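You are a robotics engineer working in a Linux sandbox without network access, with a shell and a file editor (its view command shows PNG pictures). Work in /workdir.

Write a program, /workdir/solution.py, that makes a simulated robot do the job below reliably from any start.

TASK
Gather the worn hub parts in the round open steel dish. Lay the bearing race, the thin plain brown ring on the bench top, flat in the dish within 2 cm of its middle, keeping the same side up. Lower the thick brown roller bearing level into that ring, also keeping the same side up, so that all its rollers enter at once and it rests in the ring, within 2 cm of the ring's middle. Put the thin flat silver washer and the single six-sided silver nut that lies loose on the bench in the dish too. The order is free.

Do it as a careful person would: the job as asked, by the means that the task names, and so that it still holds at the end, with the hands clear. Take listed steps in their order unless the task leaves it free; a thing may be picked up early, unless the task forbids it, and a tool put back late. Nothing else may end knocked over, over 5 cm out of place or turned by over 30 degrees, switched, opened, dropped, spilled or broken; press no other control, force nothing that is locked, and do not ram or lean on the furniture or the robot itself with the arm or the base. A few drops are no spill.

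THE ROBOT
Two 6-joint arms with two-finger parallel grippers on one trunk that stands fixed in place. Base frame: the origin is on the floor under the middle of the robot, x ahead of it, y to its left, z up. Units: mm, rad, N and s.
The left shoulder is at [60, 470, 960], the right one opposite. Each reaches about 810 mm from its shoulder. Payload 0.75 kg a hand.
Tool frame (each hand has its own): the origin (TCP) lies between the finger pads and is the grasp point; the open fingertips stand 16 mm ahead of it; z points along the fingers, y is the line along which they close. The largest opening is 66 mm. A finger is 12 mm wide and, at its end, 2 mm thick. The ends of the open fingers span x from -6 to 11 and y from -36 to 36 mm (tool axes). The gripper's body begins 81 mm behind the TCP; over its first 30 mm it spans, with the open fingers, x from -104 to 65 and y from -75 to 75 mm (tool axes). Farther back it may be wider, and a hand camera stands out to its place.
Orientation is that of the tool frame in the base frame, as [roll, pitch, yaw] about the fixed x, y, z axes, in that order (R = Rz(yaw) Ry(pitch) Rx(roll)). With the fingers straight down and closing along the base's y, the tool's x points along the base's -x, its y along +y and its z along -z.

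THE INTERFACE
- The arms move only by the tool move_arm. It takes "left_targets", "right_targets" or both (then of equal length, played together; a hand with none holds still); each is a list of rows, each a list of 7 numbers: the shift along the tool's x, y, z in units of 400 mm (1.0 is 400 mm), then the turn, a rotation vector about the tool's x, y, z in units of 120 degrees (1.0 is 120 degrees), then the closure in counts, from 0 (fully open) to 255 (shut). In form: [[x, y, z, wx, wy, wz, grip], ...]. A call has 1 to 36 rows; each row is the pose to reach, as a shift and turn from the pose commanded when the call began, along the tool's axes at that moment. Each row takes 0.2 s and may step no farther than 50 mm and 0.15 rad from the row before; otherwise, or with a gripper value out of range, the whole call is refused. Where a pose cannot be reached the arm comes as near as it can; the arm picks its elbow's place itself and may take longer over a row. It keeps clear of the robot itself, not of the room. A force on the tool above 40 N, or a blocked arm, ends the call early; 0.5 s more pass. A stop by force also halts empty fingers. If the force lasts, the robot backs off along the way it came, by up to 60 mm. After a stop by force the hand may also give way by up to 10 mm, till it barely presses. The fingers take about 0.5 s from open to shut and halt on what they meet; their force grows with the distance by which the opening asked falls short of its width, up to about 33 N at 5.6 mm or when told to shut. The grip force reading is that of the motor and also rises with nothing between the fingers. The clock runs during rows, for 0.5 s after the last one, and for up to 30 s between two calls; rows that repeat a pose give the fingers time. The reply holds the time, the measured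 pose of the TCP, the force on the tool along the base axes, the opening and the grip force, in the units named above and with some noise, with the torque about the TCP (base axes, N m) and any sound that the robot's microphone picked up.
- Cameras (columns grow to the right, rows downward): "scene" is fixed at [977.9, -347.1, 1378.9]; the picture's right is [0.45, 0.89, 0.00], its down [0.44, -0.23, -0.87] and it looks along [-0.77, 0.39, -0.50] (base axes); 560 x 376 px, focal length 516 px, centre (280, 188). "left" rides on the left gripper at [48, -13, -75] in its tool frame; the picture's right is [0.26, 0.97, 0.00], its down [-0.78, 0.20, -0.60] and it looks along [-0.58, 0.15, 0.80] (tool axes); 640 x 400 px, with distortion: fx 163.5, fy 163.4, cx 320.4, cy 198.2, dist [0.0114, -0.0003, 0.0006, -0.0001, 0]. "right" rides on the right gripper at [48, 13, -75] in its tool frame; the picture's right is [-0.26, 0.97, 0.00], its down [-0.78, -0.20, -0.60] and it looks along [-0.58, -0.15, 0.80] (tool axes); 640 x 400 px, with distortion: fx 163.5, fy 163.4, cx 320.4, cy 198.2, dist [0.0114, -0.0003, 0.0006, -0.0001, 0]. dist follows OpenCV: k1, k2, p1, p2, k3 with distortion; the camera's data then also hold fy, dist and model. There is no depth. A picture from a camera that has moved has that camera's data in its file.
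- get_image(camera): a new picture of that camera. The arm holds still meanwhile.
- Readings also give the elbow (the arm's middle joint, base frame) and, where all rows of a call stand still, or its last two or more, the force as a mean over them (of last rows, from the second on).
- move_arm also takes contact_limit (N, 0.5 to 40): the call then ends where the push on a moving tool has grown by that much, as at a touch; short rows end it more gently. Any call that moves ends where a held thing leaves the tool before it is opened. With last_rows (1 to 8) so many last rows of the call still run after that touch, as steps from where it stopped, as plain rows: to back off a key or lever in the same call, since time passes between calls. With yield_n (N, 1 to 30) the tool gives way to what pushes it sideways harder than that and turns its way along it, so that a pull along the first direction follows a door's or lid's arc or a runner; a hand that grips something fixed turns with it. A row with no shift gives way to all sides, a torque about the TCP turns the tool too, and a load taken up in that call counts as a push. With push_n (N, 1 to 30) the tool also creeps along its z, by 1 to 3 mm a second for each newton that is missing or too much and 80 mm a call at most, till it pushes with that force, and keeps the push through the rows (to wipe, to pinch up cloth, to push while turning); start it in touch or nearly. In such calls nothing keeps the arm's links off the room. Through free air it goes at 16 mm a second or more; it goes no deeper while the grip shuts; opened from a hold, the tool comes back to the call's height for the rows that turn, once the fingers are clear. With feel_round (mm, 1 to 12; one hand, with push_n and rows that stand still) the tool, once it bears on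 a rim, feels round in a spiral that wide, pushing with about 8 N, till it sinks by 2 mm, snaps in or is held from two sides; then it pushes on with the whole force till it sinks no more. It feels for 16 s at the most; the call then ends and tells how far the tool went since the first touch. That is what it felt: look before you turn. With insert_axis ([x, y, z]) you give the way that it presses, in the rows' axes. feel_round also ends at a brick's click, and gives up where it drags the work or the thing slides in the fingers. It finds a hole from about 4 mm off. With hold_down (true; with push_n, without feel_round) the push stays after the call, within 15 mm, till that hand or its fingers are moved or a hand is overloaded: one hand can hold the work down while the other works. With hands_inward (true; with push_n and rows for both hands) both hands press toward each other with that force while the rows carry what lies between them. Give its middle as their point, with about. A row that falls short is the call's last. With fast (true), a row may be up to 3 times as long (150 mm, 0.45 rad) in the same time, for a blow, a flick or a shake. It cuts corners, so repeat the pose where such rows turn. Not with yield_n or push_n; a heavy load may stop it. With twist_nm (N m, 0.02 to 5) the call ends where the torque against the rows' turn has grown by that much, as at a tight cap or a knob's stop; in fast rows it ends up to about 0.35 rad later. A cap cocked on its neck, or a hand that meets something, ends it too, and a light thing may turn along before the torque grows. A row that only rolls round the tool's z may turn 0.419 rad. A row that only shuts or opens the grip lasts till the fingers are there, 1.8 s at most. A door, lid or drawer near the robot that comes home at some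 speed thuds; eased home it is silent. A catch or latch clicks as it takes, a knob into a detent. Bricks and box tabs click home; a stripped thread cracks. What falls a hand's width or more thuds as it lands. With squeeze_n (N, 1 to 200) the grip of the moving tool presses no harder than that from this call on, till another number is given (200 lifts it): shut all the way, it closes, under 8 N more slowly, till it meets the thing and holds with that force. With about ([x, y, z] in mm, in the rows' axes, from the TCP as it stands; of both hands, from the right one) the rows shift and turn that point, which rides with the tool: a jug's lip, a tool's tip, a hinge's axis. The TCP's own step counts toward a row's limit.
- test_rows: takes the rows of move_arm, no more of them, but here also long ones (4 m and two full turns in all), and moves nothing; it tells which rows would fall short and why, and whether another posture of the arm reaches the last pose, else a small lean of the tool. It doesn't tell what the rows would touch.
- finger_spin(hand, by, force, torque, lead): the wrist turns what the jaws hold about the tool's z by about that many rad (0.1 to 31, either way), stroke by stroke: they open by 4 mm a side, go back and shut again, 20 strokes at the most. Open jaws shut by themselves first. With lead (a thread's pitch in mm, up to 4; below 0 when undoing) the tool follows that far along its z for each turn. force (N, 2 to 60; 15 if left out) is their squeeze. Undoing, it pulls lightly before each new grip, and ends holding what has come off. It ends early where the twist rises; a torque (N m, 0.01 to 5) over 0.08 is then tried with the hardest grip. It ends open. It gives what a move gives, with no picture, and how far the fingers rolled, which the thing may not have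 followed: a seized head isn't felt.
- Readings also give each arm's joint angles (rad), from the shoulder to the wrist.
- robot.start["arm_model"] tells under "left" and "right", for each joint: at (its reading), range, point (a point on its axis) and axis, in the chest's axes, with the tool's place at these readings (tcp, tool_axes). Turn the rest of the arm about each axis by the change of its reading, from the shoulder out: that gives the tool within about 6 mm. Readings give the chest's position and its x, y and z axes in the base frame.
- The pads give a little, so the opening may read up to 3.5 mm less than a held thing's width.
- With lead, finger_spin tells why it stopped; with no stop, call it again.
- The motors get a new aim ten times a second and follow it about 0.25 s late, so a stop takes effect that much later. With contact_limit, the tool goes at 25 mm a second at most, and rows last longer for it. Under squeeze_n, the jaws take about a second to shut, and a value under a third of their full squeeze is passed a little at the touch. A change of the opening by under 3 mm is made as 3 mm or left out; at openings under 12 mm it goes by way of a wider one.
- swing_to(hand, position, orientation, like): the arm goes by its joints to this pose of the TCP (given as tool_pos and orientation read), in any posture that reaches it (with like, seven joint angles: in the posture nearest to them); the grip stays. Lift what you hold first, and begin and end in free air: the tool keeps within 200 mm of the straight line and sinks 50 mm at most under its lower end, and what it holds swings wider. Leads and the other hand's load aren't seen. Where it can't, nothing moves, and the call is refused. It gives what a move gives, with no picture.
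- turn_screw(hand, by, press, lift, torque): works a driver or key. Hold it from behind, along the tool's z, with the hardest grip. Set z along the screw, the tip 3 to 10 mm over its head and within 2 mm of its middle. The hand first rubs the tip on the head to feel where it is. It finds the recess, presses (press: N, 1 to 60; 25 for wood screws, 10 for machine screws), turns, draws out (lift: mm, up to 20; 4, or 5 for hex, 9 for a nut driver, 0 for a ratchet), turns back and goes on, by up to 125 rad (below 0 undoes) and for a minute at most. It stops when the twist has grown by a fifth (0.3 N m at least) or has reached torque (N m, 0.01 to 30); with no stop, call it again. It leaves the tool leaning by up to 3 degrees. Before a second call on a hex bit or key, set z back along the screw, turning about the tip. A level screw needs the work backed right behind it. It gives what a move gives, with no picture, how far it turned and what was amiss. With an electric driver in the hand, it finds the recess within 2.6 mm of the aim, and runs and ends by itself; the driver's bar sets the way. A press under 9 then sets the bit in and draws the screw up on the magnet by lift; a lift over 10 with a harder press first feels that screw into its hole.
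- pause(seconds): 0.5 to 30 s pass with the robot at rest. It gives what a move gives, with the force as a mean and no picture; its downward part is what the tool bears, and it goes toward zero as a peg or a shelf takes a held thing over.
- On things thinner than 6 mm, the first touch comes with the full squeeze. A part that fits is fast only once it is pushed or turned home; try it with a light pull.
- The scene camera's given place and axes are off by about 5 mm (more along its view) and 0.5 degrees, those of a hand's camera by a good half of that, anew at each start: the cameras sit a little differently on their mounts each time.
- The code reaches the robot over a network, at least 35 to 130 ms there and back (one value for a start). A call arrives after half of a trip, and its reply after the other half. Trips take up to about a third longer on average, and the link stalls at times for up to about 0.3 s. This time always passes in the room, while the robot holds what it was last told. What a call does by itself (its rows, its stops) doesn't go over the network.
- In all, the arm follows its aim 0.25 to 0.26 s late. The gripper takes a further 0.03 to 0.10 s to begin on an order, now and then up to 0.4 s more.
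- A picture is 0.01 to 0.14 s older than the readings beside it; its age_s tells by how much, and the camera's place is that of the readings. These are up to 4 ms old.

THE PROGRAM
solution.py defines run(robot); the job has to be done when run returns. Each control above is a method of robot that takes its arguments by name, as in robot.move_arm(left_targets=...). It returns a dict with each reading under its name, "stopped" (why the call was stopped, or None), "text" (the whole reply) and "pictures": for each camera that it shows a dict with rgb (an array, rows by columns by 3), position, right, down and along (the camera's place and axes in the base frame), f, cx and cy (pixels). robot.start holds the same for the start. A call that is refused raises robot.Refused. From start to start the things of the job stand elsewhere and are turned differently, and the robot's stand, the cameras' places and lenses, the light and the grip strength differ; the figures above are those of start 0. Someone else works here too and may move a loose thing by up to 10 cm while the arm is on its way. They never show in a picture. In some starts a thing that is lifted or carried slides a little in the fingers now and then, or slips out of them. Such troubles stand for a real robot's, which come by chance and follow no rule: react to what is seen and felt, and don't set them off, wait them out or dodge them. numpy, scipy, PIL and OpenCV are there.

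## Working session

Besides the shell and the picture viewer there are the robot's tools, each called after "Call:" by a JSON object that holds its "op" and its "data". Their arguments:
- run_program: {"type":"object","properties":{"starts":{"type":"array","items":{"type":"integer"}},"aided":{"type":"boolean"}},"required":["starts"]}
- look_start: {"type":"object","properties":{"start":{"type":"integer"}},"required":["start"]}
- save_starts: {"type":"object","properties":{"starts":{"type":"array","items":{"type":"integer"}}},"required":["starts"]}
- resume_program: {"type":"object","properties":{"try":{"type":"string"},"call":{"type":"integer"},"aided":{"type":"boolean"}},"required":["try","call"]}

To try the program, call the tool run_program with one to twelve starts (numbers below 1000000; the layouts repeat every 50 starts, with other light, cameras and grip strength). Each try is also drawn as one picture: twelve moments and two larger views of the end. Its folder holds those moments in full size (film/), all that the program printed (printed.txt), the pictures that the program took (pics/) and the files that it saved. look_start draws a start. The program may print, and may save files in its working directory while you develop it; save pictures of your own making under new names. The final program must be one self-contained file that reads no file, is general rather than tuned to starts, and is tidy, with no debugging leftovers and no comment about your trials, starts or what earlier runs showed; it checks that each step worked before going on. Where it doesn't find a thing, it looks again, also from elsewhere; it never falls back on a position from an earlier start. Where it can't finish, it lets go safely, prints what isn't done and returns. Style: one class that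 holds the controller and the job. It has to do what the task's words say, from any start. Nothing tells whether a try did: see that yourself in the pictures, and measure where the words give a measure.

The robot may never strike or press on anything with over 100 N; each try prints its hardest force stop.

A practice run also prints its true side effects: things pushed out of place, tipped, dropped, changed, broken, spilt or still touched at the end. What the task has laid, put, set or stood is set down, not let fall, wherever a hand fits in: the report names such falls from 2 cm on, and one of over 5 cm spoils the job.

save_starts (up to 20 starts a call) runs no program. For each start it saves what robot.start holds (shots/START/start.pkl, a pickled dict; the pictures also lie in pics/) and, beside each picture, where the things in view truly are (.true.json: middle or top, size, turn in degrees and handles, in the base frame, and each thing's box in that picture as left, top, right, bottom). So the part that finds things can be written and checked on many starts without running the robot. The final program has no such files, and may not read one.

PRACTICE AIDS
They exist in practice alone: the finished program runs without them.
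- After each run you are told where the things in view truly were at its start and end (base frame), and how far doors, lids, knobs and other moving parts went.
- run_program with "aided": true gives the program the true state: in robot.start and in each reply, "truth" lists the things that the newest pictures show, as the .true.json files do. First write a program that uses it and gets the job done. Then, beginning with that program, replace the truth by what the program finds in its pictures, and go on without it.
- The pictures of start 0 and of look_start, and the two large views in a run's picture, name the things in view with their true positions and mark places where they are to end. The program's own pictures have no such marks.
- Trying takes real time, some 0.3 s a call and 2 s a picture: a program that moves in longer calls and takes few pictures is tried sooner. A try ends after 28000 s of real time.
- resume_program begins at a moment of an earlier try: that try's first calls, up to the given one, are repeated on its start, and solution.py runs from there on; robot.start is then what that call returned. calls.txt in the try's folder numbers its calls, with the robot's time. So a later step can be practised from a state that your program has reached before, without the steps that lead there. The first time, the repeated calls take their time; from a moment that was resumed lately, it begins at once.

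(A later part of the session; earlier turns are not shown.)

Call:
{"op": "run_program", "data": {"starts": [9,0,3,4,6,10], "aided": true}}

```text
start 9: the program ran to its end; ended at 225 s after 113 calls; force stops 0; side effects: none; picture: runs/010_start9/film.png
truly, at the start (base frame, mm): worn bearing race middle [472.0, -30.0, 907.0], turned -123.0 degrees; dish top [426.0, -183.0, 914.0], turned 177.0 degrees; used outer wheel bearing middle [444.0, -315.0, 908.0], turned -64.0 degrees; flat washer middle [268.0, -96.0, 901.0], turned -47.0 degrees; parts dish middle [426.0, -183.0, 921.0], turned 177.0 degrees; large hex nut middle [320.0, -200.0, 905.0], turned -90.0 degrees; red shop rag middle [380.0, 529.0, 903.0], its own corners [[261.0, 644.0, 901.0], [266.0, 417.0, 901.0], [499.0, 418.0, 901.0], [500.0, 644.0, 901.0]], 97% lying open; grease brush middle [349.0, 363.0, 904.0], turned -89.0 degrees; hub dust cap middle [560.0, 530.0, 920.0], turned -90.0 degrees; hand ratchet drive square middle [500.0, 310.0, 921.0], turned to -0.0 degrees (shut 0.0, open 360.0); hand ratchet reverse lever middle [496.0, 281.0, 919.0], turned to -30.0 degrees (shut -30.0, open 30.0); hub dust cap middle [580.0, 620.0, 920.0], turned -90.0 degrees; cordless ratchet drive square middle [630.0, 350.0, 931.0], turned to 0.0 degrees (shut 0.0, open 360.0); short socket middle [591.0, -496.0, 918.0], turned -103.0 degrees; short socket middle [583.0, -524.0, 918.0], turned -105.0 degrees; short socket middle [574.0, -550.0, 918.0], turned -109.0 degrees
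truly, at the end (base frame, mm): worn bearing race middle [419.0, -188.0, 921.0], turned -145.0 degrees; dish top [426.0, -183.0, 914.0], turned 177.0 degrees; used outer wheel bearing middle [420.0, -188.0, 926.0], turned -67.0 degrees; parts dish middle [426.0, -183.0, 921.0], turned 177.0 degrees; large hex nut middle [320.0, -200.0, 905.0], turned -90.0 degrees; grease brush middle [349.0, 363.0, 904.0], turned -89.0 degrees; red shop rag middle [380.0, 529.0, 903.0], its own corners [[261.0, 644.0, 901.0], [266.0, 417.0, 901.0], [499.0, 418.0, 901.0], [500.0, 644.0, 901.0]], 97% lying open; hand ratchet drive square middle [500.0, 310.0, 921.0], turned to -0.0 degrees (shut 0.0, open 360.0); hand ratchet reverse lever middle [496.0, 281.0, 919.0], turned to -30.0 degrees (shut -30.0, open 30.0); hand ratchet middle [500.0, 218.0, 910.0], turned -90.0 degrees; hub dust cap middle [560.0, 530.0, 920.0], turned -90.0 degrees; short socket middle [591.0, -496.0, 918.0], turned -103.0 degrees; short socket middle [583.0, -524.0, 918.0], turned -105.0 degrees; short socket middle [574.0, -550.0, 918.0], turned -109.0 degrees; short socket middle [568.0, -574.0, 918.0], turned -35.0 degrees; cordless ratchet drive square middle [630.0, 350.0, 931.0], turned to 0.0 degrees (shut 0.0, open 360.0)
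truly, parts that move: hand ratchet drive square turns from 0 (shut) to 360 (open) degrees: -0 at the start, -0 to -0 on the way, -0 at the end; hand ratchet reverse lever turns from -30 (shut) to 30 (open) degrees: -30 at the start, -30 to -30 on the way, -30 at the end; cordless ratchet drive square turns from 0 (shut) to 360 (open) degrees: 0 at the start, 0 to 0 on the way, 0 at the end; cordless ratchet trigger slides from 0 (shut) to 4 (open) mm: -0 at the start, -0 to -0 on the way, -0 at the end; cordless ratchet reverse lever turns from -30 (shut) to 30 (open) degrees: -30 at the start, -30 to -30 on the way, -30 at the end
All parts are in the dish.

start 0: the program ran to its end; ended at 115 s after 54 calls; force stops 0; side effects: stud large/cap is still touched; picture: runs/010_start0/film.png
truly, at the start (base frame, mm): worn bearing race middle [333.0, 105.0, 907.0], turned -114.0 degrees; dish top [530.0, -3.0, 914.0], turned 25.0 degrees; used outer wheel bearing middle [338.0, -158.0, 908.0], turned -13.0 degrees; flat washer middle [385.0, 13.0, 901.0], turned 57.0 degrees; parts dish middle [530.0, -3.0, 921.0], turned 25.0 degrees; large hex nut middle [370.0, -100.0, 905.0], turned -90.0 degrees; hand ratchet middle [550.0, 318.0, 910.0], turned -90.0 degrees; hand ratchet reverse lever middle [546.0, 381.0, 919.0], turned to -30.0 degrees (shut -30.0, open 30.0); grease brush middle [398.0, 463.0, 904.0], turned -89.0 degrees
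truly, at the end (base frame, mm): worn bearing race middle [333.0, 105.0, 907.0], turned -114.0 degrees; dish top [530.0, -3.0, 914.0], turned 25.0 degrees; used outer wheel bearing middle [338.0, -158.0, 908.0], turned -13.0 degrees; flat washer middle [571.0, -28.0, 915.0], turned 90.0 degrees; parts dish middle [530.0, -3.0, 921.0], turned 25.0 degrees; large hex nut middle [370.0, -100.0, 905.0], turned -100.0 degrees; short socket middle [610.0, -495.0, 917.0], turned -139.0 degrees; short socket middle [618.0, -474.0, 918.0], turned -35.0 degrees; short socket middle [604.0, -516.0, 917.0], turned -107.0 degrees; short socket middle [625.0, -450.0, 918.0], turned -109.0 degrees; short socket middle [599.0, -536.0, 917.0], turned -131.0 degrees; short socket middle [633.0, -424.0, 918.0], turned -105.0 degrees; short socket middle [641.0, -396.0, 918.0], turned -103.0 degrees; socket tray middle [654.0, -418.0, 919.0], turned -105.0 degrees; deep socket middle [669.0, -442.0, 935.0], turned -85.0 degrees; deep socket middle [678.0, -415.0, 935.0], turned -113.0 degrees
truly, parts that move: hand ratchet reverse lever turns from -30 (shut) to 30 (open) degrees: -30 at the start, -30 to -30 on the way, -30 at the end; universal joint head turns from -28 (shut) to 28 (open) degrees: 13 at the start, 13 to 13 on the way, 13 at the end; hand ratchet drive square turns from 0 (shut) to 360 (open) degrees: -0 at the start, -0 to -0 on the way, -0 at the end; cordless ratchet trigger slides from 0 (shut) to 4 (open) mm: -0 at the start, -0 to -0 on the way, -0 at the end; cordless ratchet reverse lever turns from -30 (shut) to 30 (open) degrees: -30 at the start, -30 to -30 on the way, -30 at the end; cordless ratchet drive square turns from 0 (shut) to 360 (open) degrees: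 0 at the start, 0 to 0 on the way, 0 at the end
Traceback (most recent call last):
  File "solution.py", line 1093, in run
    g.run()
    ~~~~~^^
  File "solution.py", line 1035, in run
    self.move(name)
    ~~~~~~~~~^^^^^^
  File "solution.py", line 993, in move
    placed = self.put(name, put)
  File "solution.py", line 945, in put
    self.carry(hand, stance)
    ~~~~~~~~~~^^^^^^^^^^^^^^
  File "solution.py", line 938, in carry
    return self.follow(hand, [(low, R)] * (share > 0.1) + [between, (over, end_R)], step=15.0)
                             ~~~~~~~~~~~^~~~~~~~~~~~~~~
TypeError: can't multiply sequence by non-int of type 'numpy.bool'

start 3: the program ran to its end; ended at 184 s after 90 calls; force stops 0; side effects: none; picture: runs/010_start3/film.png
truly, at the start (base frame, mm): worn bearing race middle [414.0, 53.0, 907.0], turned 3.0 degrees; dish top [478.0, -98.0, 914.0], turned 17.0 degrees; used outer wheel bearing middle [378.0, -250.0, 908.0], turned 122.0 degrees; flat washer middle [279.0, -129.0, 901.0], turned 150.0 degrees; parts dish middle [478.0, -98.0, 921.0], turned 17.0 degrees; large hex nut middle [320.0, -150.0, 905.0], turned -90.0 degrees; hand ratchet middle [500.0, 268.0, 910.0], turned -90.0 degrees; battery pack middle [630.0, 149.0, 921.0], turned 97.0 degrees; grease brush middle [348.0, 413.0, 904.0], turned -89.0 degrees; hand ratchet drive square middle [500.0, 360.0, 921.0], turned to -0.0 degrees (shut 0.0, open 360.0); cordless ratchet trigger middle [630.0, 240.0, 946.0], slid to -0.0 (shut 0.0, open 4.0)
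truly, at the end (base frame, mm): worn bearing race middle [483.0, -88.0, 921.0], turned -7.0 degrees; dish top [478.0, -98.0, 914.0], turned 17.0 degrees; used outer wheel bearing middle [483.0, -88.0, 926.0], turned 129.0 degrees; flat washer middle [457.0, -135.0, 915.0], turned 164.0 degrees; parts dish middle [478.0, -98.0, 921.0], turned 17.0 degrees; large hex nut middle [436.0, -97.0, 919.0], turned -134.0 degrees; hand ratchet drive square middle [500.0, 360.0, 921.0], turned to -0.0 degrees (shut 0.0, open 360.0); hand ratchet reverse lever middle [496.0, 331.0, 919.0], turned to -30.0 degrees (shut -30.0, open 30.0); red shop rag middle [380.0, 579.0, 903.0], its own corners [[261.0, 694.0, 901.0], [266.0, 467.0, 901.0], [499.0, 468.0, 901.0], [500.0, 694.0, 901.0]], 97% lying open; hand ratchet middle [500.0, 268.0, 910.0], turned -90.0 degrees; short socket middle [583.0, -474.0, 918.0], turned -105.0 degrees; short socket middle [575.0, -500.0, 918.0], turned -109.0 degrees; short socket middle [591.0, -446.0, 918.0], turned -103.0 degrees; short socket middle [568.0, -524.0, 918.0], turned -35.0 degrees; socket tray middle [604.0, -468.0, 919.0], turned -105.0 degrees; deep socket middle [619.0, -492.0, 935.0], turned -85.0 degrees
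truly, parts that move: hand ratchet drive square turns from 0 (shut) to 360 (open) degrees: -0 at the start, -0 to -0 on the way, -0 at the end; cordless ratchet trigger slides from 0 (shut) to 4 (open) mm: -0 at the start, -0 to -0 on the way, -0 at the end; universal joint head turns from -28 (shut) to 28 (open) degrees: 13 at the start, 13 to 13 on the way, 13 at the end; hand ratchet reverse lever turns from -30 (shut) to 30 (open) degrees: -30 at the start, -30 to -30 on the way, -30 at the end; cordless ratchet reverse lever turns from -30 (shut) to 30 (open) degrees: -30 at the start, -30 to -30 on the way, -30 at the end; cordless ratchet drive square turns from 0 (shut) to 360 (open) degrees: 0 at the start, 0 to 0 on the way, 0 at the end
All parts are in the dish.

start 4: the program ran to its end; ended at 81 s after 40 calls; force stops 0; side effects: stud large/cap is still touched; picture: runs/010_start4/film.png
truly, at the start (base frame, mm): worn bearing race middle [500.0, 160.0, 907.0], turned -90.0 degrees; dish top [583.0, 12.0, 914.0], turned 116.0 degrees; used outer wheel bearing middle [532.0, -249.0, 908.0], turned -83.0 degrees; flat washer middle [386.0, 111.0, 901.0], turned -29.0 degrees; parts dish middle [583.0, 12.0, 921.0], turned 116.0 degrees; large hex nut middle [420.0, -50.0, 905.0], turned -90.0 degrees
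truly, at the end (base frame, mm): worn bearing race middle [500.0, 160.0, 907.0], turned -90.0 degrees; dish top [583.0, 12.0, 914.0], turned 116.0 degrees; used outer wheel bearing middle [532.0, -249.0, 908.0], turned -83.0 degrees; parts dish middle [583.0, 12.0, 921.0], turned 116.0 degrees; large hex nut middle [420.0, -49.0, 906.0], turned -75.0 degrees; short socket middle [649.0, -486.0, 917.0], turned -131.0 degrees; short socket middle [654.0, -466.0, 917.0], turned -107.0 degrees; short socket middle [643.0, -506.0, 917.0], turned -111.0 degrees; short socket middle [660.0, -445.0, 917.0], turned -139.0 degrees; short socket middle [668.0, -424.0, 918.0], turned -35.0 degrees; deep socket middle [769.0, -230.0, 935.0], turned 45.0 degrees; short socket middle [674.0, -400.0, 918.0], turned -109.0 degrees; deep socket middle [764.0, -250.0, 935.0], turned 15.0 degrees; short socket middle [691.0, -346.0, 918.0], turned -103.0 degrees; short socket middle [683.0, -374.0, 918.0], turned -105.0 degrees; deep socket middle [758.0, -271.0, 935.0], turned 95.0 degrees
truly, parts that move: hand ratchet reverse lever turns from -30 (shut) to 30 (open) degrees: -30 at the start, -30 to -30 on the way, -30 at the end; hand ratchet drive square turns from 0 (shut) to 360 (open) degrees: -0 at the start, -0 to -0 on the way, -0 at the end; cordless ratchet trigger slides from 0 (shut) to 4 (open) mm: -0 at the start, -0 to -0 on the way, -0 at the end
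Traceback (most recent call last):
  File "solution.py", line 1093, in run
    g.run()
    ~~~~~^^
  File "solution.py", line 1035, in run
    self.move(name)
    ~~~~~~~~~^^^^^^
  File "solution.py", line 993, in move
    placed = self.put(name, put)
  File "solution.py", line 945, in put
    self.carry(hand, stance)
    ~~~~~~~~~~^^^^^^^^^^^^^^
  File "solution.py", line 938, in carry
    return self.follow(hand, [(low, R)] * (share > 0.1) + [between, (over, end_R)], step=15.0)
                             ~~~~~~~~~~~^~~~~~~~~~~~~~~
TypeError: can't multiply sequence by non-int of type 'numpy.bool'

start 6: the program ran to its end; ended at 151 s after 81 calls; force stops 0; side effects: old bearing is still touched; picture: runs/010_start6/film.png
truly, at the start (base frame, mm): worn bearing race middle [436.0, 7.0, 907.0], turned 79.0 degrees; dish top [488.0, -136.0, 914.0], turned -162.0 degrees; used outer wheel bearing middle [461.0, -410.0, 908.0], turned -106.0 degrees; flat washer middle [320.0, -74.0, 901.0], turned -48.0 degrees; parts dish middle [488.0, -136.0, 921.0], turned -162.0 degrees; large hex nut middle [370.0, -200.0, 905.0], turned -90.0 degrees; red shop rag middle [430.0, 529.0, 903.0], its own corners [[311.0, 644.0, 901.0], [316.0, 417.0, 901.0], [549.0, 418.0, 901.0], [550.0, 644.0, 901.0]], 97% lying open; grease brush middle [398.0, 363.0, 904.0], turned -89.0 degrees; hub dust cap middle [610.0, 530.0, 920.0], turned -90.0 degrees; hand ratchet drive square middle [550.0, 310.0, 921.0], turned to -0.0 degrees (shut 0.0, open 360.0); hub dust cap middle [630.0, 620.0, 920.0], turned -90.0 degrees; cordless ratchet drive square middle [680.0, 350.0, 931.0], turned to 0.0 degrees (shut 0.0, open 360.0); hand ratchet middle [550.0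, 218.0, 910.0], turned -90.0 degrees; cordless ratchet middle [680.0, 239.0, 921.0], turned 100.0 degrees; cordless ratchet trigger middle [680.0, 190.0, 946.0], slid to -0.0 (shut 0.0, open 4.0); short socket middle [641.0, -496.0, 918.0], turned -103.0 degrees
truly, at the end (base frame, mm): worn bearing race middle [484.0, -142.0, 921.0], turned 62.0 degrees; dish top [488.0, -136.0, 914.0], turned -162.0 degrees; used outer wheel bearing middle [467.0, -497.0, 908.0], turned -102.0 degrees; flat washer middle [513.0, -95.0, 915.0], turned -48.0 degrees; parts dish middle [488.0, -136.0, 921.0], turned -162.0 degrees; large hex nut middle [539.0, -135.0, 919.0], turned -126.0 degrees; short socket middle [625.0, -550.0, 918.0], turned -109.0 degrees; short socket middle [633.0, -524.0, 918.0], turned -105.0 degrees; short socket middle [618.0, -574.0, 918.0], turned -35.0 degrees; short socket middle [610.0, -595.0, 917.0], turned -139.0 degrees; short socket middle [641.0, -496.0, 918.0], turned -103.0 degrees; short socket middle [604.0, -616.0, 917.0], turned -107.0 degrees; socket tray middle [654.0, -518.0, 919.0], turned -105.0 degrees; deep socket middle [669.0, -542.0, 935.0], turned -85.0 degrees; deep socket middle [678.0, -515.0, 935.0], turned -113.0 degrees; grease brush middle [398.0, 363.0, 904.0], turned -89.0 degrees
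truly, parts that move: hand ratchet drive square turns from 0 (shut) to 360 (open) degrees: -0 at the start, -0 to -0 on the way, -0 at the end; cordless ratchet drive square turns from 0 (shut) to 360 (open) degrees: 0 at the start, 0 to 0 on the way, 0 at the end; cordless ratchet trigger slides from 0 (shut) to 4 (open) mm: -0 at the start, -0 to -0 on the way, -0 at the end; hand ratchet reverse lever turns from -30 (shut) to 30 (open) degrees: -30 at the start, -30 to -30 on the way, -30 at the end; cordless ratchet reverse lever turns from -30 (shut) to 30 (open) degrees: -30 at the start, -30 to -30 on the way, -30 at the end
Traceback (most recent call last):
  File "solution.py", line 1093, in run
    g.run()
    ~~~~~^^
  File "solution.py", line 1035, in run
    self.move(name)
    ~~~~~~~~~^^^^^^
  File "solution.py", line 993, in move
    placed = self.put(name, put)
  File "solution.py", line 945, in put
    self.carry(hand, stance)
    ~~~~~~~~~~^^^^^^^^^^^^^^
  File "solution.py", line 938, in carry
    return self.follow(hand, [(low, R)] * (share > 0.1) + [between, (over, end_R)], step=15.0)
                             ~~~~~~~~~~~^~~~~~~~~~~~~~~
TypeError: can't multiply sequence by non-int of type 'numpy.bool'

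start 10: the program ran to its end; ended at 174 s after 90 calls; force stops 0; side effects: none; picture: runs/010_start10/film.png
truly, at the start (base frame, mm): worn bearing race middle [450.0, 60.0, 907.0], turned -90.0 degrees; dish top [503.0, -70.0, 914.0], turned 90.0 degrees; used outer wheel bearing middle [457.0, -217.0, 908.0], turned 118.0 degrees; flat washer middle [332.0, -26.0, 901.0], turned -38.0 degrees; parts dish middle [503.0, -70.0, 921.0], turned 90.0 degrees; large hex nut middle [370.0, -150.0, 905.0], turned -90.0 degrees; hand ratchet middle [550.0, 268.0, 910.0], turned -90.0 degrees; grease brush middle [398.0, 413.0, 904.0], turned -89.0 degrees
truly, at the end (base frame, mm): worn bearing race middle [498.0, -77.0, 921.0], turned -122.0 degrees; dish top [503.0, -70.0, 914.0], turned 90.0 degrees; used outer wheel bearing middle [498.0, -77.0, 926.0], turned 138.0 degrees; parts dish middle [503.0, -70.0, 921.0], turned 90.0 degrees; large hex nut middle [546.0, -79.0, 919.0], turned -137.0 degrees; red shop rag middle [430.0, 579.0, 903.0], its own corners [[311.0, 694.0, 901.0], [316.0, 467.0, 901.0], [549.0, 468.0, 901.0], [550.0, 694.0, 901.0]], 97% lying open; hand ratchet drive square middle [550.0, 360.0, 921.0], turned to -0.0 degrees (shut 0.0, open 360.0); hand ratchet reverse lever middle [546.0, 331.0, 919.0], turned to -30.0 degrees (shut -30.0, open 30.0); hand ratchet middle [550.0, 268.0, 910.0], turned -90.0 degrees; short socket middle [625.0, -500.0, 918.0], turned -109.0 degrees; short socket middle [633.0, -474.0, 918.0], turned -105.0 degrees; short socket middle [618.0, -524.0, 918.0], turned -35.0 degrees; short socket middle [641.0, -446.0, 918.0], turned -103.0 degrees; hub dust cap middle [610.0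, 580.0, 920.0], turned -90.0 degrees; socket tray middle [654.0, -468.0, 919.0], turned -105.0 degrees; deep socket middle [669.0, -492.0, 935.0], turned -85.0 degrees
truly, parts that move: universal joint head turns from -28 (shut) to 28 (open) degrees: 13 at the start, 13 to 13 on the way, 13 at the end; hand ratchet reverse lever turns from -30 (shut) to 30 (open) degrees: -30 at the start, -30 to -30 on the way, -30 at the end; hand ratchet drive square turns from 0 (shut) to 360 (open) degrees: -0 at the start, -0 to -0 on the way, -0 at the end; cordless ratchet trigger slides from 0 (shut) to 4 (open) mm: -0 at the start, -0 to -0 on the way, -0 at the end; cordless ratchet drive square turns from 0 (shut) to 360 (open) degrees: 0 at the start, 0 to 0 on the way, 0 at the end; cordless ratchet reverse lever turns from -30 (shut) to 30 (open) degrees: -30 at the start, -30 to -30 on the way, -30 at the end
All parts are in the dish.
```

```bash
cd /workdir && wc -l core.py devlog.py && sed -n 1,520p core.py
```

```text
 1041 core.py
   56 devlog.py
 1097 total
"""Gather the bearing race, the roller bearing, the washer and the nut in the steel dish."""
from collections import Counter, namedtuple
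from types import SimpleNamespace

import cv2
import numpy as np
from scipy.ndimage import map_coordinates
from scipy.optimize import minimize
from scipy.spatial.transform import Rotation

HANDS = ("right", "left")
SIDE = {"right": -1, "left": 1}
UP = np.array([0.0, 0.0, 1.0])
BENCH = 900.0
MAP_CORNER, MAP_SHAPE = np.array([200.0, -600.0]), (520, 1200)

# Arm: the joints that move, and by how much each trails its aim (rad) when it turns up or down.
JOINTS = [0, 1, 3, 4, 5, 6]
LAGS = np.array([[-2.5, 8.0, -1.0, -3.0, -3.0, -3.0], [2.5, 24.0, 13.0, 3.5, 5.0, 2.0]]) / 1000
LAGS_PER_MM_OF_REACH = np.array([[0, 0, 0, 0, 0, 0], [0, 4.2e-5, 0, 0, 0, 0]])
OPEN = 66.0

# Outline of a finger as (x, distance out from its pad, z) in the tool frame.
TIP_HEEL, TIP_LENGTH = np.array([8.0, 0.0, 15.5]), 9.5
FINGER_EDGES = (((15.5, 17.4, -20.0), (8.7, 4.4, 12.0), 14),
                ((5.6, 0.0, 15.5), (0.4, 0.0, 15.5), 8),
                ((-3.1, 0.4, 11.0), (-17.6, 4.4, -30.0), 14))
FINGER_HULL = np.array([[8, 0, 15.5], [-1.5, 0, 15.5], [8, 3, 15.5], [-1.5, 3, 15.5],
                        [20, 25, -41], [25, 26, -58], [25, 26, -66], [24, 5, -60],
                        [-22, 7, -63], [-22, 25, -63]], float)

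# Each thing's size and its round edges as (radius, height, +1 if more silvery outside, slant of
# the face beside it). For the parts also the grip: the openings before and after it, the widths
# that show a hold, the heights of fingertips and contact, and where the middle lies sideways.
THINGS = {
    "dish": SimpleNamespace(
        radius=75.5, height=42.0, hollow=(58.5, 72.0),
        edges=((63.2, 13.5, -1, -1.2), (74.8, 41.8, -1, 0))),
    "race": SimpleNamespace(
        radius=32.7, height=14.0, hollow=(26.9, 31.0),
        edges=((32.0, 13.6, 0.5, 0), (26.9, 0.3, -1, -1.2), (32.6, 0.0, 1, 1.57)),
        opening=24.0, release=13.0, held=(1.0, 13.0), tips=4.0, contact=10.0, sides=(-30.0, 30.0)),
    "bearing": SimpleNamespace(
        radius=28.5, height=17.0, hollow=(0, 0),
        edges=((15.4, 16.4, 1, 0), (22.6, 16.9, -1, 0), (28.4, 14.9, 0, 0)),
        opening=OPEN, release=OPEN, held=(48.0, 60.0), tips=9.5, contact=14.5, sides=(0.0,)),
    "washer": SimpleNamespace(
        radius=13.1, height=2.0, hollow=(0, 0), edges=((13.1, 2.0, -1, 0), (8.6, 2.0, 1, 0)),
        opening=40.0, release=31.0, held=(19.0, 29.0), tips=0.0, contact=1.3, sides=(0.0,)),
    "nut": SimpleNamespace(
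        radius=11.0, height=11.0, hollow=(0, 0), edges=((5.5, 11.0, 1, 0), (9.7, 10.7, -1, 0)),
        opening=38.0, release=27.0, held=(7.0, 24.0), tips=2.5, contact=7.0, sides=(0.0,)),
}
ORDER, SMALL = ("washer", "nut", "race", "bearing"), ("washer", "nut")
FLOOR, FLOOR_RADIUS, SEAT, CARRY = BENCH + 14, 63.0, 3.5, BENCH + 56
WORK_MIDDLE, WORK_REACH = np.array([450.0, -70.0]), np.array([225.0, 450.0])
LEANS = np.radians([6, 13, 20, 27, 33, 39, 45, 50, 55])
SKEWS = np.radians([0, -20, 20, -40, 40, -65, 65, -90, 90])
LEVEL = np.eye(3)
FAINT, CLEAR = 0.33, 0.52
TOO_TIGHT = 60.0

Pose = namedtuple("Pose", "p R")


def turn(vector):
    return Rotation.from_rotvec(vector).as_matrix()


def turn_of(matrix):
    return Rotation.from_matrix(matrix).as_rotvec()


def cross_matrices(vectors):
    return np.cross(np.eye(3), vectors[:, None, :])


def leaning(heading, lean):
    """Tool axes with the fingers leaning from straight down toward a heading, closing level."""
    ahead = np.array([np.cos(heading), np.sin(heading), 0.0])
    z = ahead * np.sin(lean) - UP * np.cos(lean)
    y = np.cross(UP, ahead)
    return np.column_stack([np.cross(y, z), y, z])


def on_finger(points, side, width):
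    return (np.asarray(points, float) + [0, width / 2, 0]) * [1, side, 1]


def plane_grid(corner, shape, step, z):
    x, y = np.meshgrid(*(c + step * np.arange(n) for c, n in zip(corner, shape)), indexing="ij")
    return np.dstack([x, y, np.full_like(x, z)]).astype(np.float32)


def pixels(view, local):
    """Pixel of each point given in the camera's own axes."""
    depth = np.maximum(local[..., 2], 1e-3)
    x, y = np.clip(local[..., 0] / depth, -9, 9), np.clip(local[..., 1] / depth, -9, 9)
    k1, k2, p1, p2, k3 = view.dist
    r2 = np.minimum(x * x + y * y, 8)
    gain = 1 + r2 * (k1 + r2 * (k2 + r2 * k3))
    u = x * gain + 2 * p1 * x * y + p2 * (r2 + 2 * x * x)
    v = y * gain + p1 * (r2 + 2 * y * y) + 2 * p2 * x * y
    return np.stack([u * view.fx + view.cx, v * view.fy + view.cy], -1)


def project(view, points):
    return pixels(view, (points - view.p.astype(points.dtype)) @ view.R.astype(points.dtype))


def fineness(uv):
    """Picture pixels per grid step along the coarser direction."""
    a, b = np.gradient(uv, axis=0), np.gradient(uv, axis=1)
    area = np.abs(a[..., 0] * b[..., 1] - a[..., 1] * b[..., 0])
    return area / (np.sqrt((a * a + b * b).sum(2)) + 1e-6)


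def masked_blur(image, weight, sigma):
    return (cv2.GaussianBlur(image * weight, (0, 0), sigma)
            / (cv2.GaussianBlur(weight, (0, 0), sigma) + 1e-4))


def flatten(view):
    """Store the view's picture of the bench grain as seen from above, 1 mm a pixel."""
    uv = project(view, plane_grid(MAP_CORNER, MAP_SHAPE, 1.0, BENCH))
    fine = fineness(uv)
    valid = (cv2.remap(view.mask, uv, None, cv2.INTER_NEAREST) > 0) & (fine > 0.2)
    weight = valid.astype(np.float32)
    grey = np.log(view.rgb.mean(2, dtype=np.float32) + 12)
    if valid.any() and np.median(fine[valid]) > 1:
        grey = cv2.GaussianBlur(grey, (0, 0), 0.8)
    top = cv2.remap(grey, uv, None, cv2.INTER_CUBIC)
    grain = (masked_blur(top, weight, 0.9) - masked_blur(top, weight, 4)) * weight
    view.grain = grain / np.sqrt(cv2.GaussianBlur(grain ** 2, (0, 0), 4) + 0.015 ** 2)
    view.valid = valid.astype(np.uint8)
    view.detail = (np.minimum(fine, 1) * weight)[::8, ::8]
    view.flat_pose = view.p.copy(), view.R.copy()


def peak_offset(around):
    """Sub-pixel offset of the summit in a 3 x 3 block, or None where it is no clear summit."""
    n = around.astype(float)
    mixed = (n[2, 2] + n[0, 0] - n[0, 2] - n[2, 0]) / 4
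    bend = -np.array([[n[2, 1] + n[0, 1] - 2 * n[1, 1], mixed],
                      [mixed, n[1, 2] + n[1, 0] - 2 * n[1, 1]]])
    if np.linalg.det(bend) < 1e-7:
        return None
    offset = np.linalg.solve(bend, [(n[2, 1] - n[0, 1]) / 2, (n[1, 2] - n[1, 0]) / 2])
    return offset if np.abs(offset).max() <= 1 else None


def link_views(view, other, coarse):
    """Sight lines of two views that meet at the same spots of the bench, or None."""
    half, reach, step, least, slack = (16, 36, 16, 0.3, 3.0) if coarse else (11, 4, 11, 0.45, 1.2)
    box = np.ones((2 * half + 1, 2 * half + 1), np.uint8)
    usable = cv2.erode(view.valid, box, borderValue=0)
    usable &= other.valid if coarse else cv2.erode(other.valid, box, borderValue=0)
    padded, span, pairs = np.pad(other.grain, reach), half + 2 * reach + 1, []
    for i, j in np.argwhere(usable[::step, ::step]) * step:
        patch = view.grain[i - half:i + half + 1, j - half:j + half + 1]
        score = cv2.matchTemplate(padded[i - half:i + span, j - half:j + span], patch,
                                  cv2.TM_CCOEFF_NORMED)
        _, best, _, (c, r) = cv2.minMaxLoc(score)
        if best > least and 0 < min(r, c) and max(r, c) < 2 * reach:
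            offset = peak_offset(score[r - 1:r + 2, c - 1:c + 2])
            if offset is not None:
                pairs.append([i, j, i + r - reach + offset[0], j + c - reach + offset[1]])
    if len(pairs) < 10:
        return None
    pairs = np.array(pairs)
    _, agree = cv2.findHomography(pairs[:, :2], pairs[:, 2:], cv2.RANSAC, slack, maxIters=3000)
    if agree is None or agree.sum() < 10:
        return None
    ends = []
    for v, cells in zip((view, other), np.hsplit(pairs[agree[:, 0] > 0], 2)):
        spots = np.column_stack([MAP_CORNER + cells, np.full(len(cells), BENCH)])
        rays = (spots - v.flat_pose[0]) @ v.flat_pose[1]
        ends.append((v, rays / np.linalg.norm(rays, axis=1, keepdims=True)))
    return sorted(ends, key=lambda end: (end[0].p[2] - BENCH) / end[0].fx)


def link_terms(link):
    """Misses of a link's sight lines, their weights and their slopes by both views' poses."""
    (a, rays_a), (b, rays_b) = link
    down = rays_a @ a.R.T
    length = (BENCH - a.p[2]) / down[:, 2]
    toward = a.p + down * length[:, None] - b.p
    distance = np.linalg.norm(toward, axis=1)
    toward /= distance[:, None]
    seen = rays_b @ b.R.T
    along_bench = np.eye(3) - down[:, :, None] / down[:, 2, None, None] * UP
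    across = (np.eye(3) - toward[:, :, None] * toward[:, None, :]) / distance[:, None, None]
    swing = -length[:, None, None] * along_bench @ cross_matrices(down)
    slopes = ((a, across @ np.concatenate([along_bench, swing], 2)),
              (b, np.concatenate([-across, cross_matrices(seen)], 2)))
    miss = toward - seen
    noise = np.maximum(0.35 / b.fx, 0.25 / distance) ** 2
    excess = (miss ** 2).sum(1) / noise
    return miss, 1 / noise / (1 + excess / max(1.0, 3 * np.median(excess))), slopes


def adjust(views, links, rounds=6):
    """Shift and turn the views so that all links agree, as near to their readings as may be."""
    slot = {id(v): slice(6 * k, 6 * k + 6) for k, v in enumerate(views)}
    same_camera = np.array([[a.camera == b.camera for b in views] for a in views])
    shared = np.concatenate([v.shared_doubt for v in views])
    own = np.concatenate([v.own_doubt for v in views])
    trust = np.linalg.inv(np.kron(same_camera, np.eye(6)) * np.outer(shared, shared)
                          + np.diag(own ** 2))
    for _ in range(rounds):
        off = np.concatenate([np.r_[v.p - v.guess[0], turn_of(v.R @ v.guess[1].T)] for v in views])
        normal, pull = trust.copy(), trust @ off
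        for link in links:
            miss, weight, slopes = link_terms(link)
            slopes = [(slot[id(v)], slope) for v, slope in slopes if id(v) in slot]
            for row, slope in slopes:
                weighted = (slope * weight[:, None, None]).reshape(-1, 6).T
                pull[row] += weighted @ miss.ravel()
                for column, other in slopes:
                    normal[row, column] += weighted @ other.reshape(-1, 6)
        for v, step in zip(views, -np.linalg.solve(normal, pull).reshape(-1, 6)):
            v.p, v.R = v.p + step[:3], turn(step[3:]) @ v.R


def fit_mount(views, place, axes):
    """Where the camera sits in the tool frame, from the open fingers' outline in its pictures."""
    grey = np.mean([np.sqrt(v.rgb.mean(2)) for v in views], 0)
    grey = cv2.GaussianBlur(grey, (0, 0), 0.7)
    points, onward, sides = [], [], []
    for side in (-1, 1):
        for first, last, count in FINGER_EDGES:
            edge = on_finger(np.linspace(first, last, count), side, views[0].width)
            points.append(edge)
            onward.append(edge + 0.01 * (edge[-1] - edge[0]))
            sides += [side] * count
    points, onward = np.vstack(points), np.vstack(onward)

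    def contrast(shifts, gap):
        at = place + np.atleast_2d(shifts)[:, None]
        uv = pixels(views[0], (points - at) @ axes)
        along = pixels(views[0], (onward - at) @ axes) - uv
        out = along[..., ::-1] * [-1, 1] * np.array(sides)[:, None]
        out *= gap / np.linalg.norm(out, axis=-1, keepdims=True)
        outside, inside = (map_coordinates(grey, (uv + o).T[::-1], order=1) for o in (out, -out))
        return np.clip(outside - inside, -1, 4).mean(0)

    steps = np.arange(-10, 10.1, 1.0)
    shifts = np.stack(np.meshgrid(steps, steps, steps), -1).reshape(-1, 3)
    shift = shifts[contrast(shifts, 2.0).argmax()]
    simplex = shift + np.vstack([np.zeros(3), 0.7 * np.eye(3)])
    return place + minimize(lambda s: -contrast(s, 0.8)[0], shift, method="Nelder-Mead",
                            options={"initial_simplex": simplex, "xatol": 0.03}).x


def edge_field(rgb):
    """For each pixel: the direction of its edge (as a doubled angle) and the way to more silver."""
    red, green, blue = cv2.split(np.log(rgb.astype(np.float32) + 12))
    tones = np.dstack([(red + green + blue) / 3, 1.5 * (blue - red), 0.9 * (red + blue - 2 * green)])
    tones = cv2.GaussianBlur(tones, (0, 0), BLUR)
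    slope = (cv2.Sobel(tones, -1, 1, 0) + 1j * cv2.Sobel(tones, -1, 0, 1)) / 8
    energy = (np.abs(slope) ** 2).sum(2)
    scale = (energy + cv2.GaussianBlur(energy, (0, 0), 2)) / 2 + NOISE ** 2
    fields = (slope ** 2).sum(2) / scale, slope[..., :2].sum(2) / np.sqrt(scale)
    return np.dstack(fields).astype(np.complex64).view(np.float32)

BLUR, NOISE = 0.6, 0.008
def tilted(axis):
    """The least turn that takes the vertical to this axis."""
    hinge = np.cross(UP, axis)
    return turn(hinge / (np.linalg.norm(hinge) + 1e-12) * np.arctan2(np.linalg.norm(hinge), axis[2]))


def edge_score(thing, views, feet, tilt, count):
    """How well the views show the thing's round edges with its foot at each of these places."""
    radii, heights, signs, slants = np.array(thing.edges, np.float32).T[..., None]
    around = np.linspace(0, 2 * np.pi, count, endpoint=False)
    outline, faces = (np.dstack([r * np.cos(around), r * np.sin(around), z + 0 * around]) @ tilt.T
                      for r, z in ((radii, heights), (np.sin(slants), np.cos(slants))))
    evidence, seen = np.zeros((2, len(feet)))
    on_wood = 0.4 * (feet[:, 2, None, None] < BENCH + 5).astype(np.float32)
    for view in views:
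        local = ((feet - view.p) @ view.R).astype(np.float32)
        inside = np.flatnonzero(np.abs(pixels(view, local) / [view.cx, view.cy] - 1).max(1) < 1.3)
        for first in range(0, len(inside), 2000):
            some = inside[first:first + 2000]
            points = local[some, None, None] + (outline @ view.R).astype(np.float32)
            uv = pixels(view, points).reshape(len(some), -1, 2)
            spots = uv.view(np.complex64).reshape(points.shape[:3])
            outward = 1j * (np.roll(spots, -1, 2) - np.roll(spots, 1, 2))
            length = np.abs(outward) + 1e-6
            field = cv2.remap(view.field, uv, None, cv2.INTER_LINEAR).view(np.complex64)
            lines, silver = np.moveaxis(field, 2, 0).reshape(2, *spots.shape)
            weight = np.minimum(length * count / (4 * np.pi * radii), 1)
            weight *= cv2.remap(view.mask, uv, None, cv2.INTER_NEAREST).reshape(spots.shape) > 0
            weight *= np.einsum("neki,eki->nek", points, (faces @ view.R).astype(np.float32)) < 0
            undo = np.conj(outward) / length
            agree = ((lines * undo + on_wood[some] * signs * silver) * undo).real
            evidence[some] += (agree * weight).mean((1, 2))
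            seen[some] += weight.mean((1, 2))
    return evidence / (seen + 0.2) / (1 + 0.7 * on_wood[:, 0, 0])


def best_pose(thing, views, options):
    """The best seen of the options, each a tilt with its feet and their penalties, and its score."""
    best = -9.0, None
    for tilt, feet, penalty in options:
        scores = edge_score(thing, views, feet, tilt, 16 if thing.radius < 20 else 24) - penalty
        if len(feet) and scores.max() > best[0]:
            best = scores.max(), Pose(feet[scores.argmax()], tilt)
    return best


def refine(thing, views, pose, loose):
    """Shift a pose sideways, and where loose also raise and tilt it, to its best score."""
    def varied(step):
        step = np.r_[step, 0, 0, 0][:5]
        R = turn(np.r_[step[3:], 0] / thing.radius) @ pose.R
        return Pose(pose.p + step[:3] + (pose.R - R)[:, 2] * thing.height, R)

    def cost(step):
        p, R = varied(step)
        return 0.001 * step @ step - edge_score(thing, views, p[None], R, 48)[0]

    simplex = np.eye(6, 5, -1) if loose else np.eye(3, 2, -1)
    result = minimize(cost, simplex[0], method="Nelder-Mead",
                      options={"initial_simplex": simplex, "xatol": 0.05, "fatol": 1e-3})
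    return -result.fun, varied(result.x)


def slope_of(pose):
    return np.degrees(np.arccos(np.clip(pose.R[2, 2], -1, 1)))


def apart(a, b):
    return np.linalg.norm((a - b)[..., :2], axis=-1)


def circle(count):
    angles = np.linspace(0, 2 * np.pi, count, endpoint=False)
    return np.column_stack([np.cos(angles), np.sin(angles), 0 * angles])


def hand_points(hand, inner, outer):
    """Points on the fingers, sweeping between two openings, and on the rail and the camera."""
    back = np.arange(0, 78, 3.0)
    points = [np.column_stack([x, side * y, 15.5 - back])
              for x in (8 + 0.21 * back, np.maximum(-1.5 - 0.35 * back, -23))
              for y in (inner / 2 + 0.1 * back, outer / 2 + np.minimum(3 + 0.4 * back, 26))
              for side in (-1, 1)]
    body = [(x, y, -81) for x in (24, -24) for y in range(-75, 76, 5)]
    body += [(x, -SIDE[hand] * y, z) for x, z in ((42, -80), (49, -75), (56, -69), (61, -75), (65, -82))
             for y in range(1, 27, 5)]
    return np.vstack(points + [body])


def clearance(points, poses):
    """Least distance from the points to the things at these poses."""
    least = 99.0
    for name, (p, R) in poses.items():
        thing, local = THINGS[name], (points - p) @ R
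        r, z = np.hypot(local[:, 0], local[:, 1]), local[:, 2]
        hollow = np.interp(z, (0, thing.height), thing.hollow)
        beside = np.maximum(np.maximum(r - thing.radius, hollow - r), 0)
        least = min(least, np.hypot(beside, np.maximum(z - thing.height, 0)).min())
    return least


def grip_on(thing, lean, side):
    """The tool's pose in the frame of a rightly gripped part, whose origin is its foot."""
    rise, tip = thing.contact - thing.tips, TIP_LENGTH
    back = -rise * np.tan(lean + 0.21)
    front = min(rise / np.tan(lean),
                tip * np.cos(lean) - (rise - tip * np.sin(lean)) * np.tan(lean - 0.34))
    R = leaning(0, lean)
    return Pose(np.array([-(back + front) / 2, -side, thing.tips]) - R @ TIP_HEEL, R)


def holding(part, heading, grip):
    """The tool's pose that has a part at its pose, seen from a heading."""
    R = part.R @ turn(UP * heading)
    return Pose(part.p + R @ grip.p, R @ grip.R)


def strain(arm, p, R):
    """How awkward a true tool pose is for the arm; infinite where it is out of safe reach."""
    fingers = (R @ arm.twist.T)[:, 2]
    wrist = p - arm.shift - arm.hand_length * fingers - arm.shoulder
    span, out = np.linalg.norm(wrist), np.hypot(*wrist[:2])
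    if not 190 < span < 600:
        return np.inf
    pitch = np.arctan2(wrist[2], out) - np.arccos(span / 606)
    bend = np.arccos(fingers @ np.r_[wrist[:2] / out * np.cos(pitch), np.sin(pitch)])
    excess = np.array([(span - 565) / 14, (270 - span) / 30, (0.7 - bend) / 0.15])
    return (np.maximum(excess, 0) ** 2).sum() if bend > 0.3 else np.inf


def forward(arm, angles):
    """Tool place, tool axes and Jacobian at these joint angles."""
    R, t, axes, pivots = np.eye(3), np.zeros(3), [], []
    for axis, pivot, step in zip(arm.axes, arm.pivots, turn(arm.axes * (angles - arm.zero)[:, None])):
        axes.append(R @ axis)
        pivots.append(R @ pivot + t)
        t, R = t + R @ (pivot - step @ pivot), R @ step
    p = R @ arm.tcp + t
    return p, R @ arm.tool_axes, np.vstack([np.cross(axes, p - np.array(pivots)).T, np.array(axes).T])


def inverse(arm, p, R, angles):
    """Joint angles near the given ones that bring the tool to this pose, or nearest to it."""
    scale = np.array([1, 1, 1, 200, 200, 200.0])
    for _ in range(40):
        now, axes, jacobian = forward(arm, angles)
        jacobian = jacobian * scale[:, None]
        miss = np.r_[p - now, turn_of(R @ axes.T)] * scale
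        step = np.linalg.solve(jacobian.T @ jacobian + 25 * np.eye(6), jacobian.T @ miss)
        angles = np.clip(angles + step / max(1, np.abs(step).max() / 0.2), *arm.limits)
        if np.abs(step).max() < 2e-5:
            break
    return angles


def lags_at(arm, p):
    return arm.lags + LAGS_PER_MM_OF_REACH * np.linalg.norm((p - arm.shoulder)[:2])


class Gatherer:
    """The controller and the job."""

    def __init__(self, robot):
        self.robot = robot
        self.reply = robot.start
        self.keys = []
        self.poses = {}
        self.set_down = set()
        self.false_places = []
        self.free_places = []
        self.failed_stances = []
        self.misses = Counter()
        self.active = None
        self.arms = {hand: self.describe_arm(hand) for hand in HANDS}

    # ---- moving ----

    def describe_arm(self, hand):
        start = self.robot.start
        model, chest = start["arm_model"][hand], np.array(start["chest position"])
        axes, pivots = np.array(model["axis"])[JOINTS], np.array(model["point"])[JOINTS] + chest
        limits = np.array(model["range"])[JOINTS].T.copy()
        limits[0, 2] = 0.4
        arm = SimpleNamespace(
            zero=np.array(model["at"])[JOINTS], limits=limits, pivots=pivots,
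            axes=axes / np.linalg.norm(axes, axis=1, keepdims=True),
            tcp=np.array(model["tcp"]) + chest, tool_axes=turn(turn_of(np.array(model["tool_axes"]).T)),
            shoulder=pivots[1], hand_length=np.linalg.norm(model["tcp"] + chest - pivots[4]),
            lags=LAGS.copy(), closure=0,
            shift=np.zeros(3), twist=np.eye(3), calibrated=False)
        p, R = self.reading(hand)
        arm.aim = arm.zero - lags_at(arm, p).mean(0)
        picture = start["pictures"][hand]
        camera_axes = np.column_stack([picture[k] for k in ("right", "down", "along")])
        arm.mount = R.T @ (picture["position"] - p), turn(turn_of(R.T @ camera_axes))
        return arm

    def reading(self, hand):
        return (np.array(self.reply[hand + "_tool_pos"], float),
                Rotation.from_euler("xyz", self.reply[hand + "_orientation"]).as_matrix())

    def pose(self, hand):
        """The tool's true pose: its reading, set right by what its camera last saw."""
        arm, (p, R) = self.arms[hand], self.reading(hand)
        return Pose(p + arm.shift, R @ arm.twist)

    def angles(self, hand):
        coarse = np.array(self.reply[hand + "_joint angles"])[JOINTS]
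        return inverse(self.arms[hand], *self.reading(hand), coarse)

    def width(self, hand):
        return self.reply[hand + "_gripper_width"]

    def play(self, hand, aims, **options):
        """Run through these joint aims; False if the robot stopped on the way."""
        arm = self.arms[hand]
        for first in range(0, len(aims), 36):
            chunk, rows = aims[first:first + 36], []
            p0, R0, _ = forward(arm, arm.aim)
            for aim in chunk:
                p, R, _ = forward(arm, aim)
                row = [*(R0.T @ (p - p0) / 400), *(turn_of(R0.T @ R) / np.radians(120))]
                rows.append([float(value) for value in row] + [arm.closure])
            self.reply = self.robot.move_arm(**{hand + "_targets": rows}, **options)
            arm.aim = chunk[-1]
            if self.reply["stopped"]:
                arm.aim = self.angles(hand) - lags_at(arm, self.reading(hand)[0]).mean(0)
                return False
        return True

    def drive(self, hand, path, free=True, **options):
        """Move through these joint angles, aiming each joint past its friction."""
        arm, start = self.arms[hand], self.angles(hand)
        lag = goal = start - arm.aim
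        anchor, way, aims = start, np.zeros(6), []
        for angles in path:
            lags = lags_at(arm, forward(arm, angles)[0])
            moving = np.abs(angles - anchor) > 0.001
            way = np.where(moving, np.sign(angles - anchor), way)
            anchor = np.where(moving, angles, anchor)
            goal = np.where(way > 0, np.minimum(start - arm.aim, lags[0]),
                            np.where(way < 0, np.maximum(start - arm.aim, lags[1]), goal))
            if len(path) > 2:
                goal = np.where(way > 0, lags[0], np.where(way < 0, lags[1], goal))
            lag = lag + np.clip(goal - lag, -0.025, 0.025)
            aims.append(angles - lag)
        while np.abs(goal - lag).max() > 1e-6:
            lag = lag + np.clip(goal - lag, -0.025, 0.025)
            aims.append(angles - lag)
        done = self.play(hand, aims + aims[-1:], **options)
        if done and free:
            now = self.angles(hand)
            for side, moved in enumerate((way > 0, way < 0)):
                moved &= np.abs(now - start) > 0.004
```

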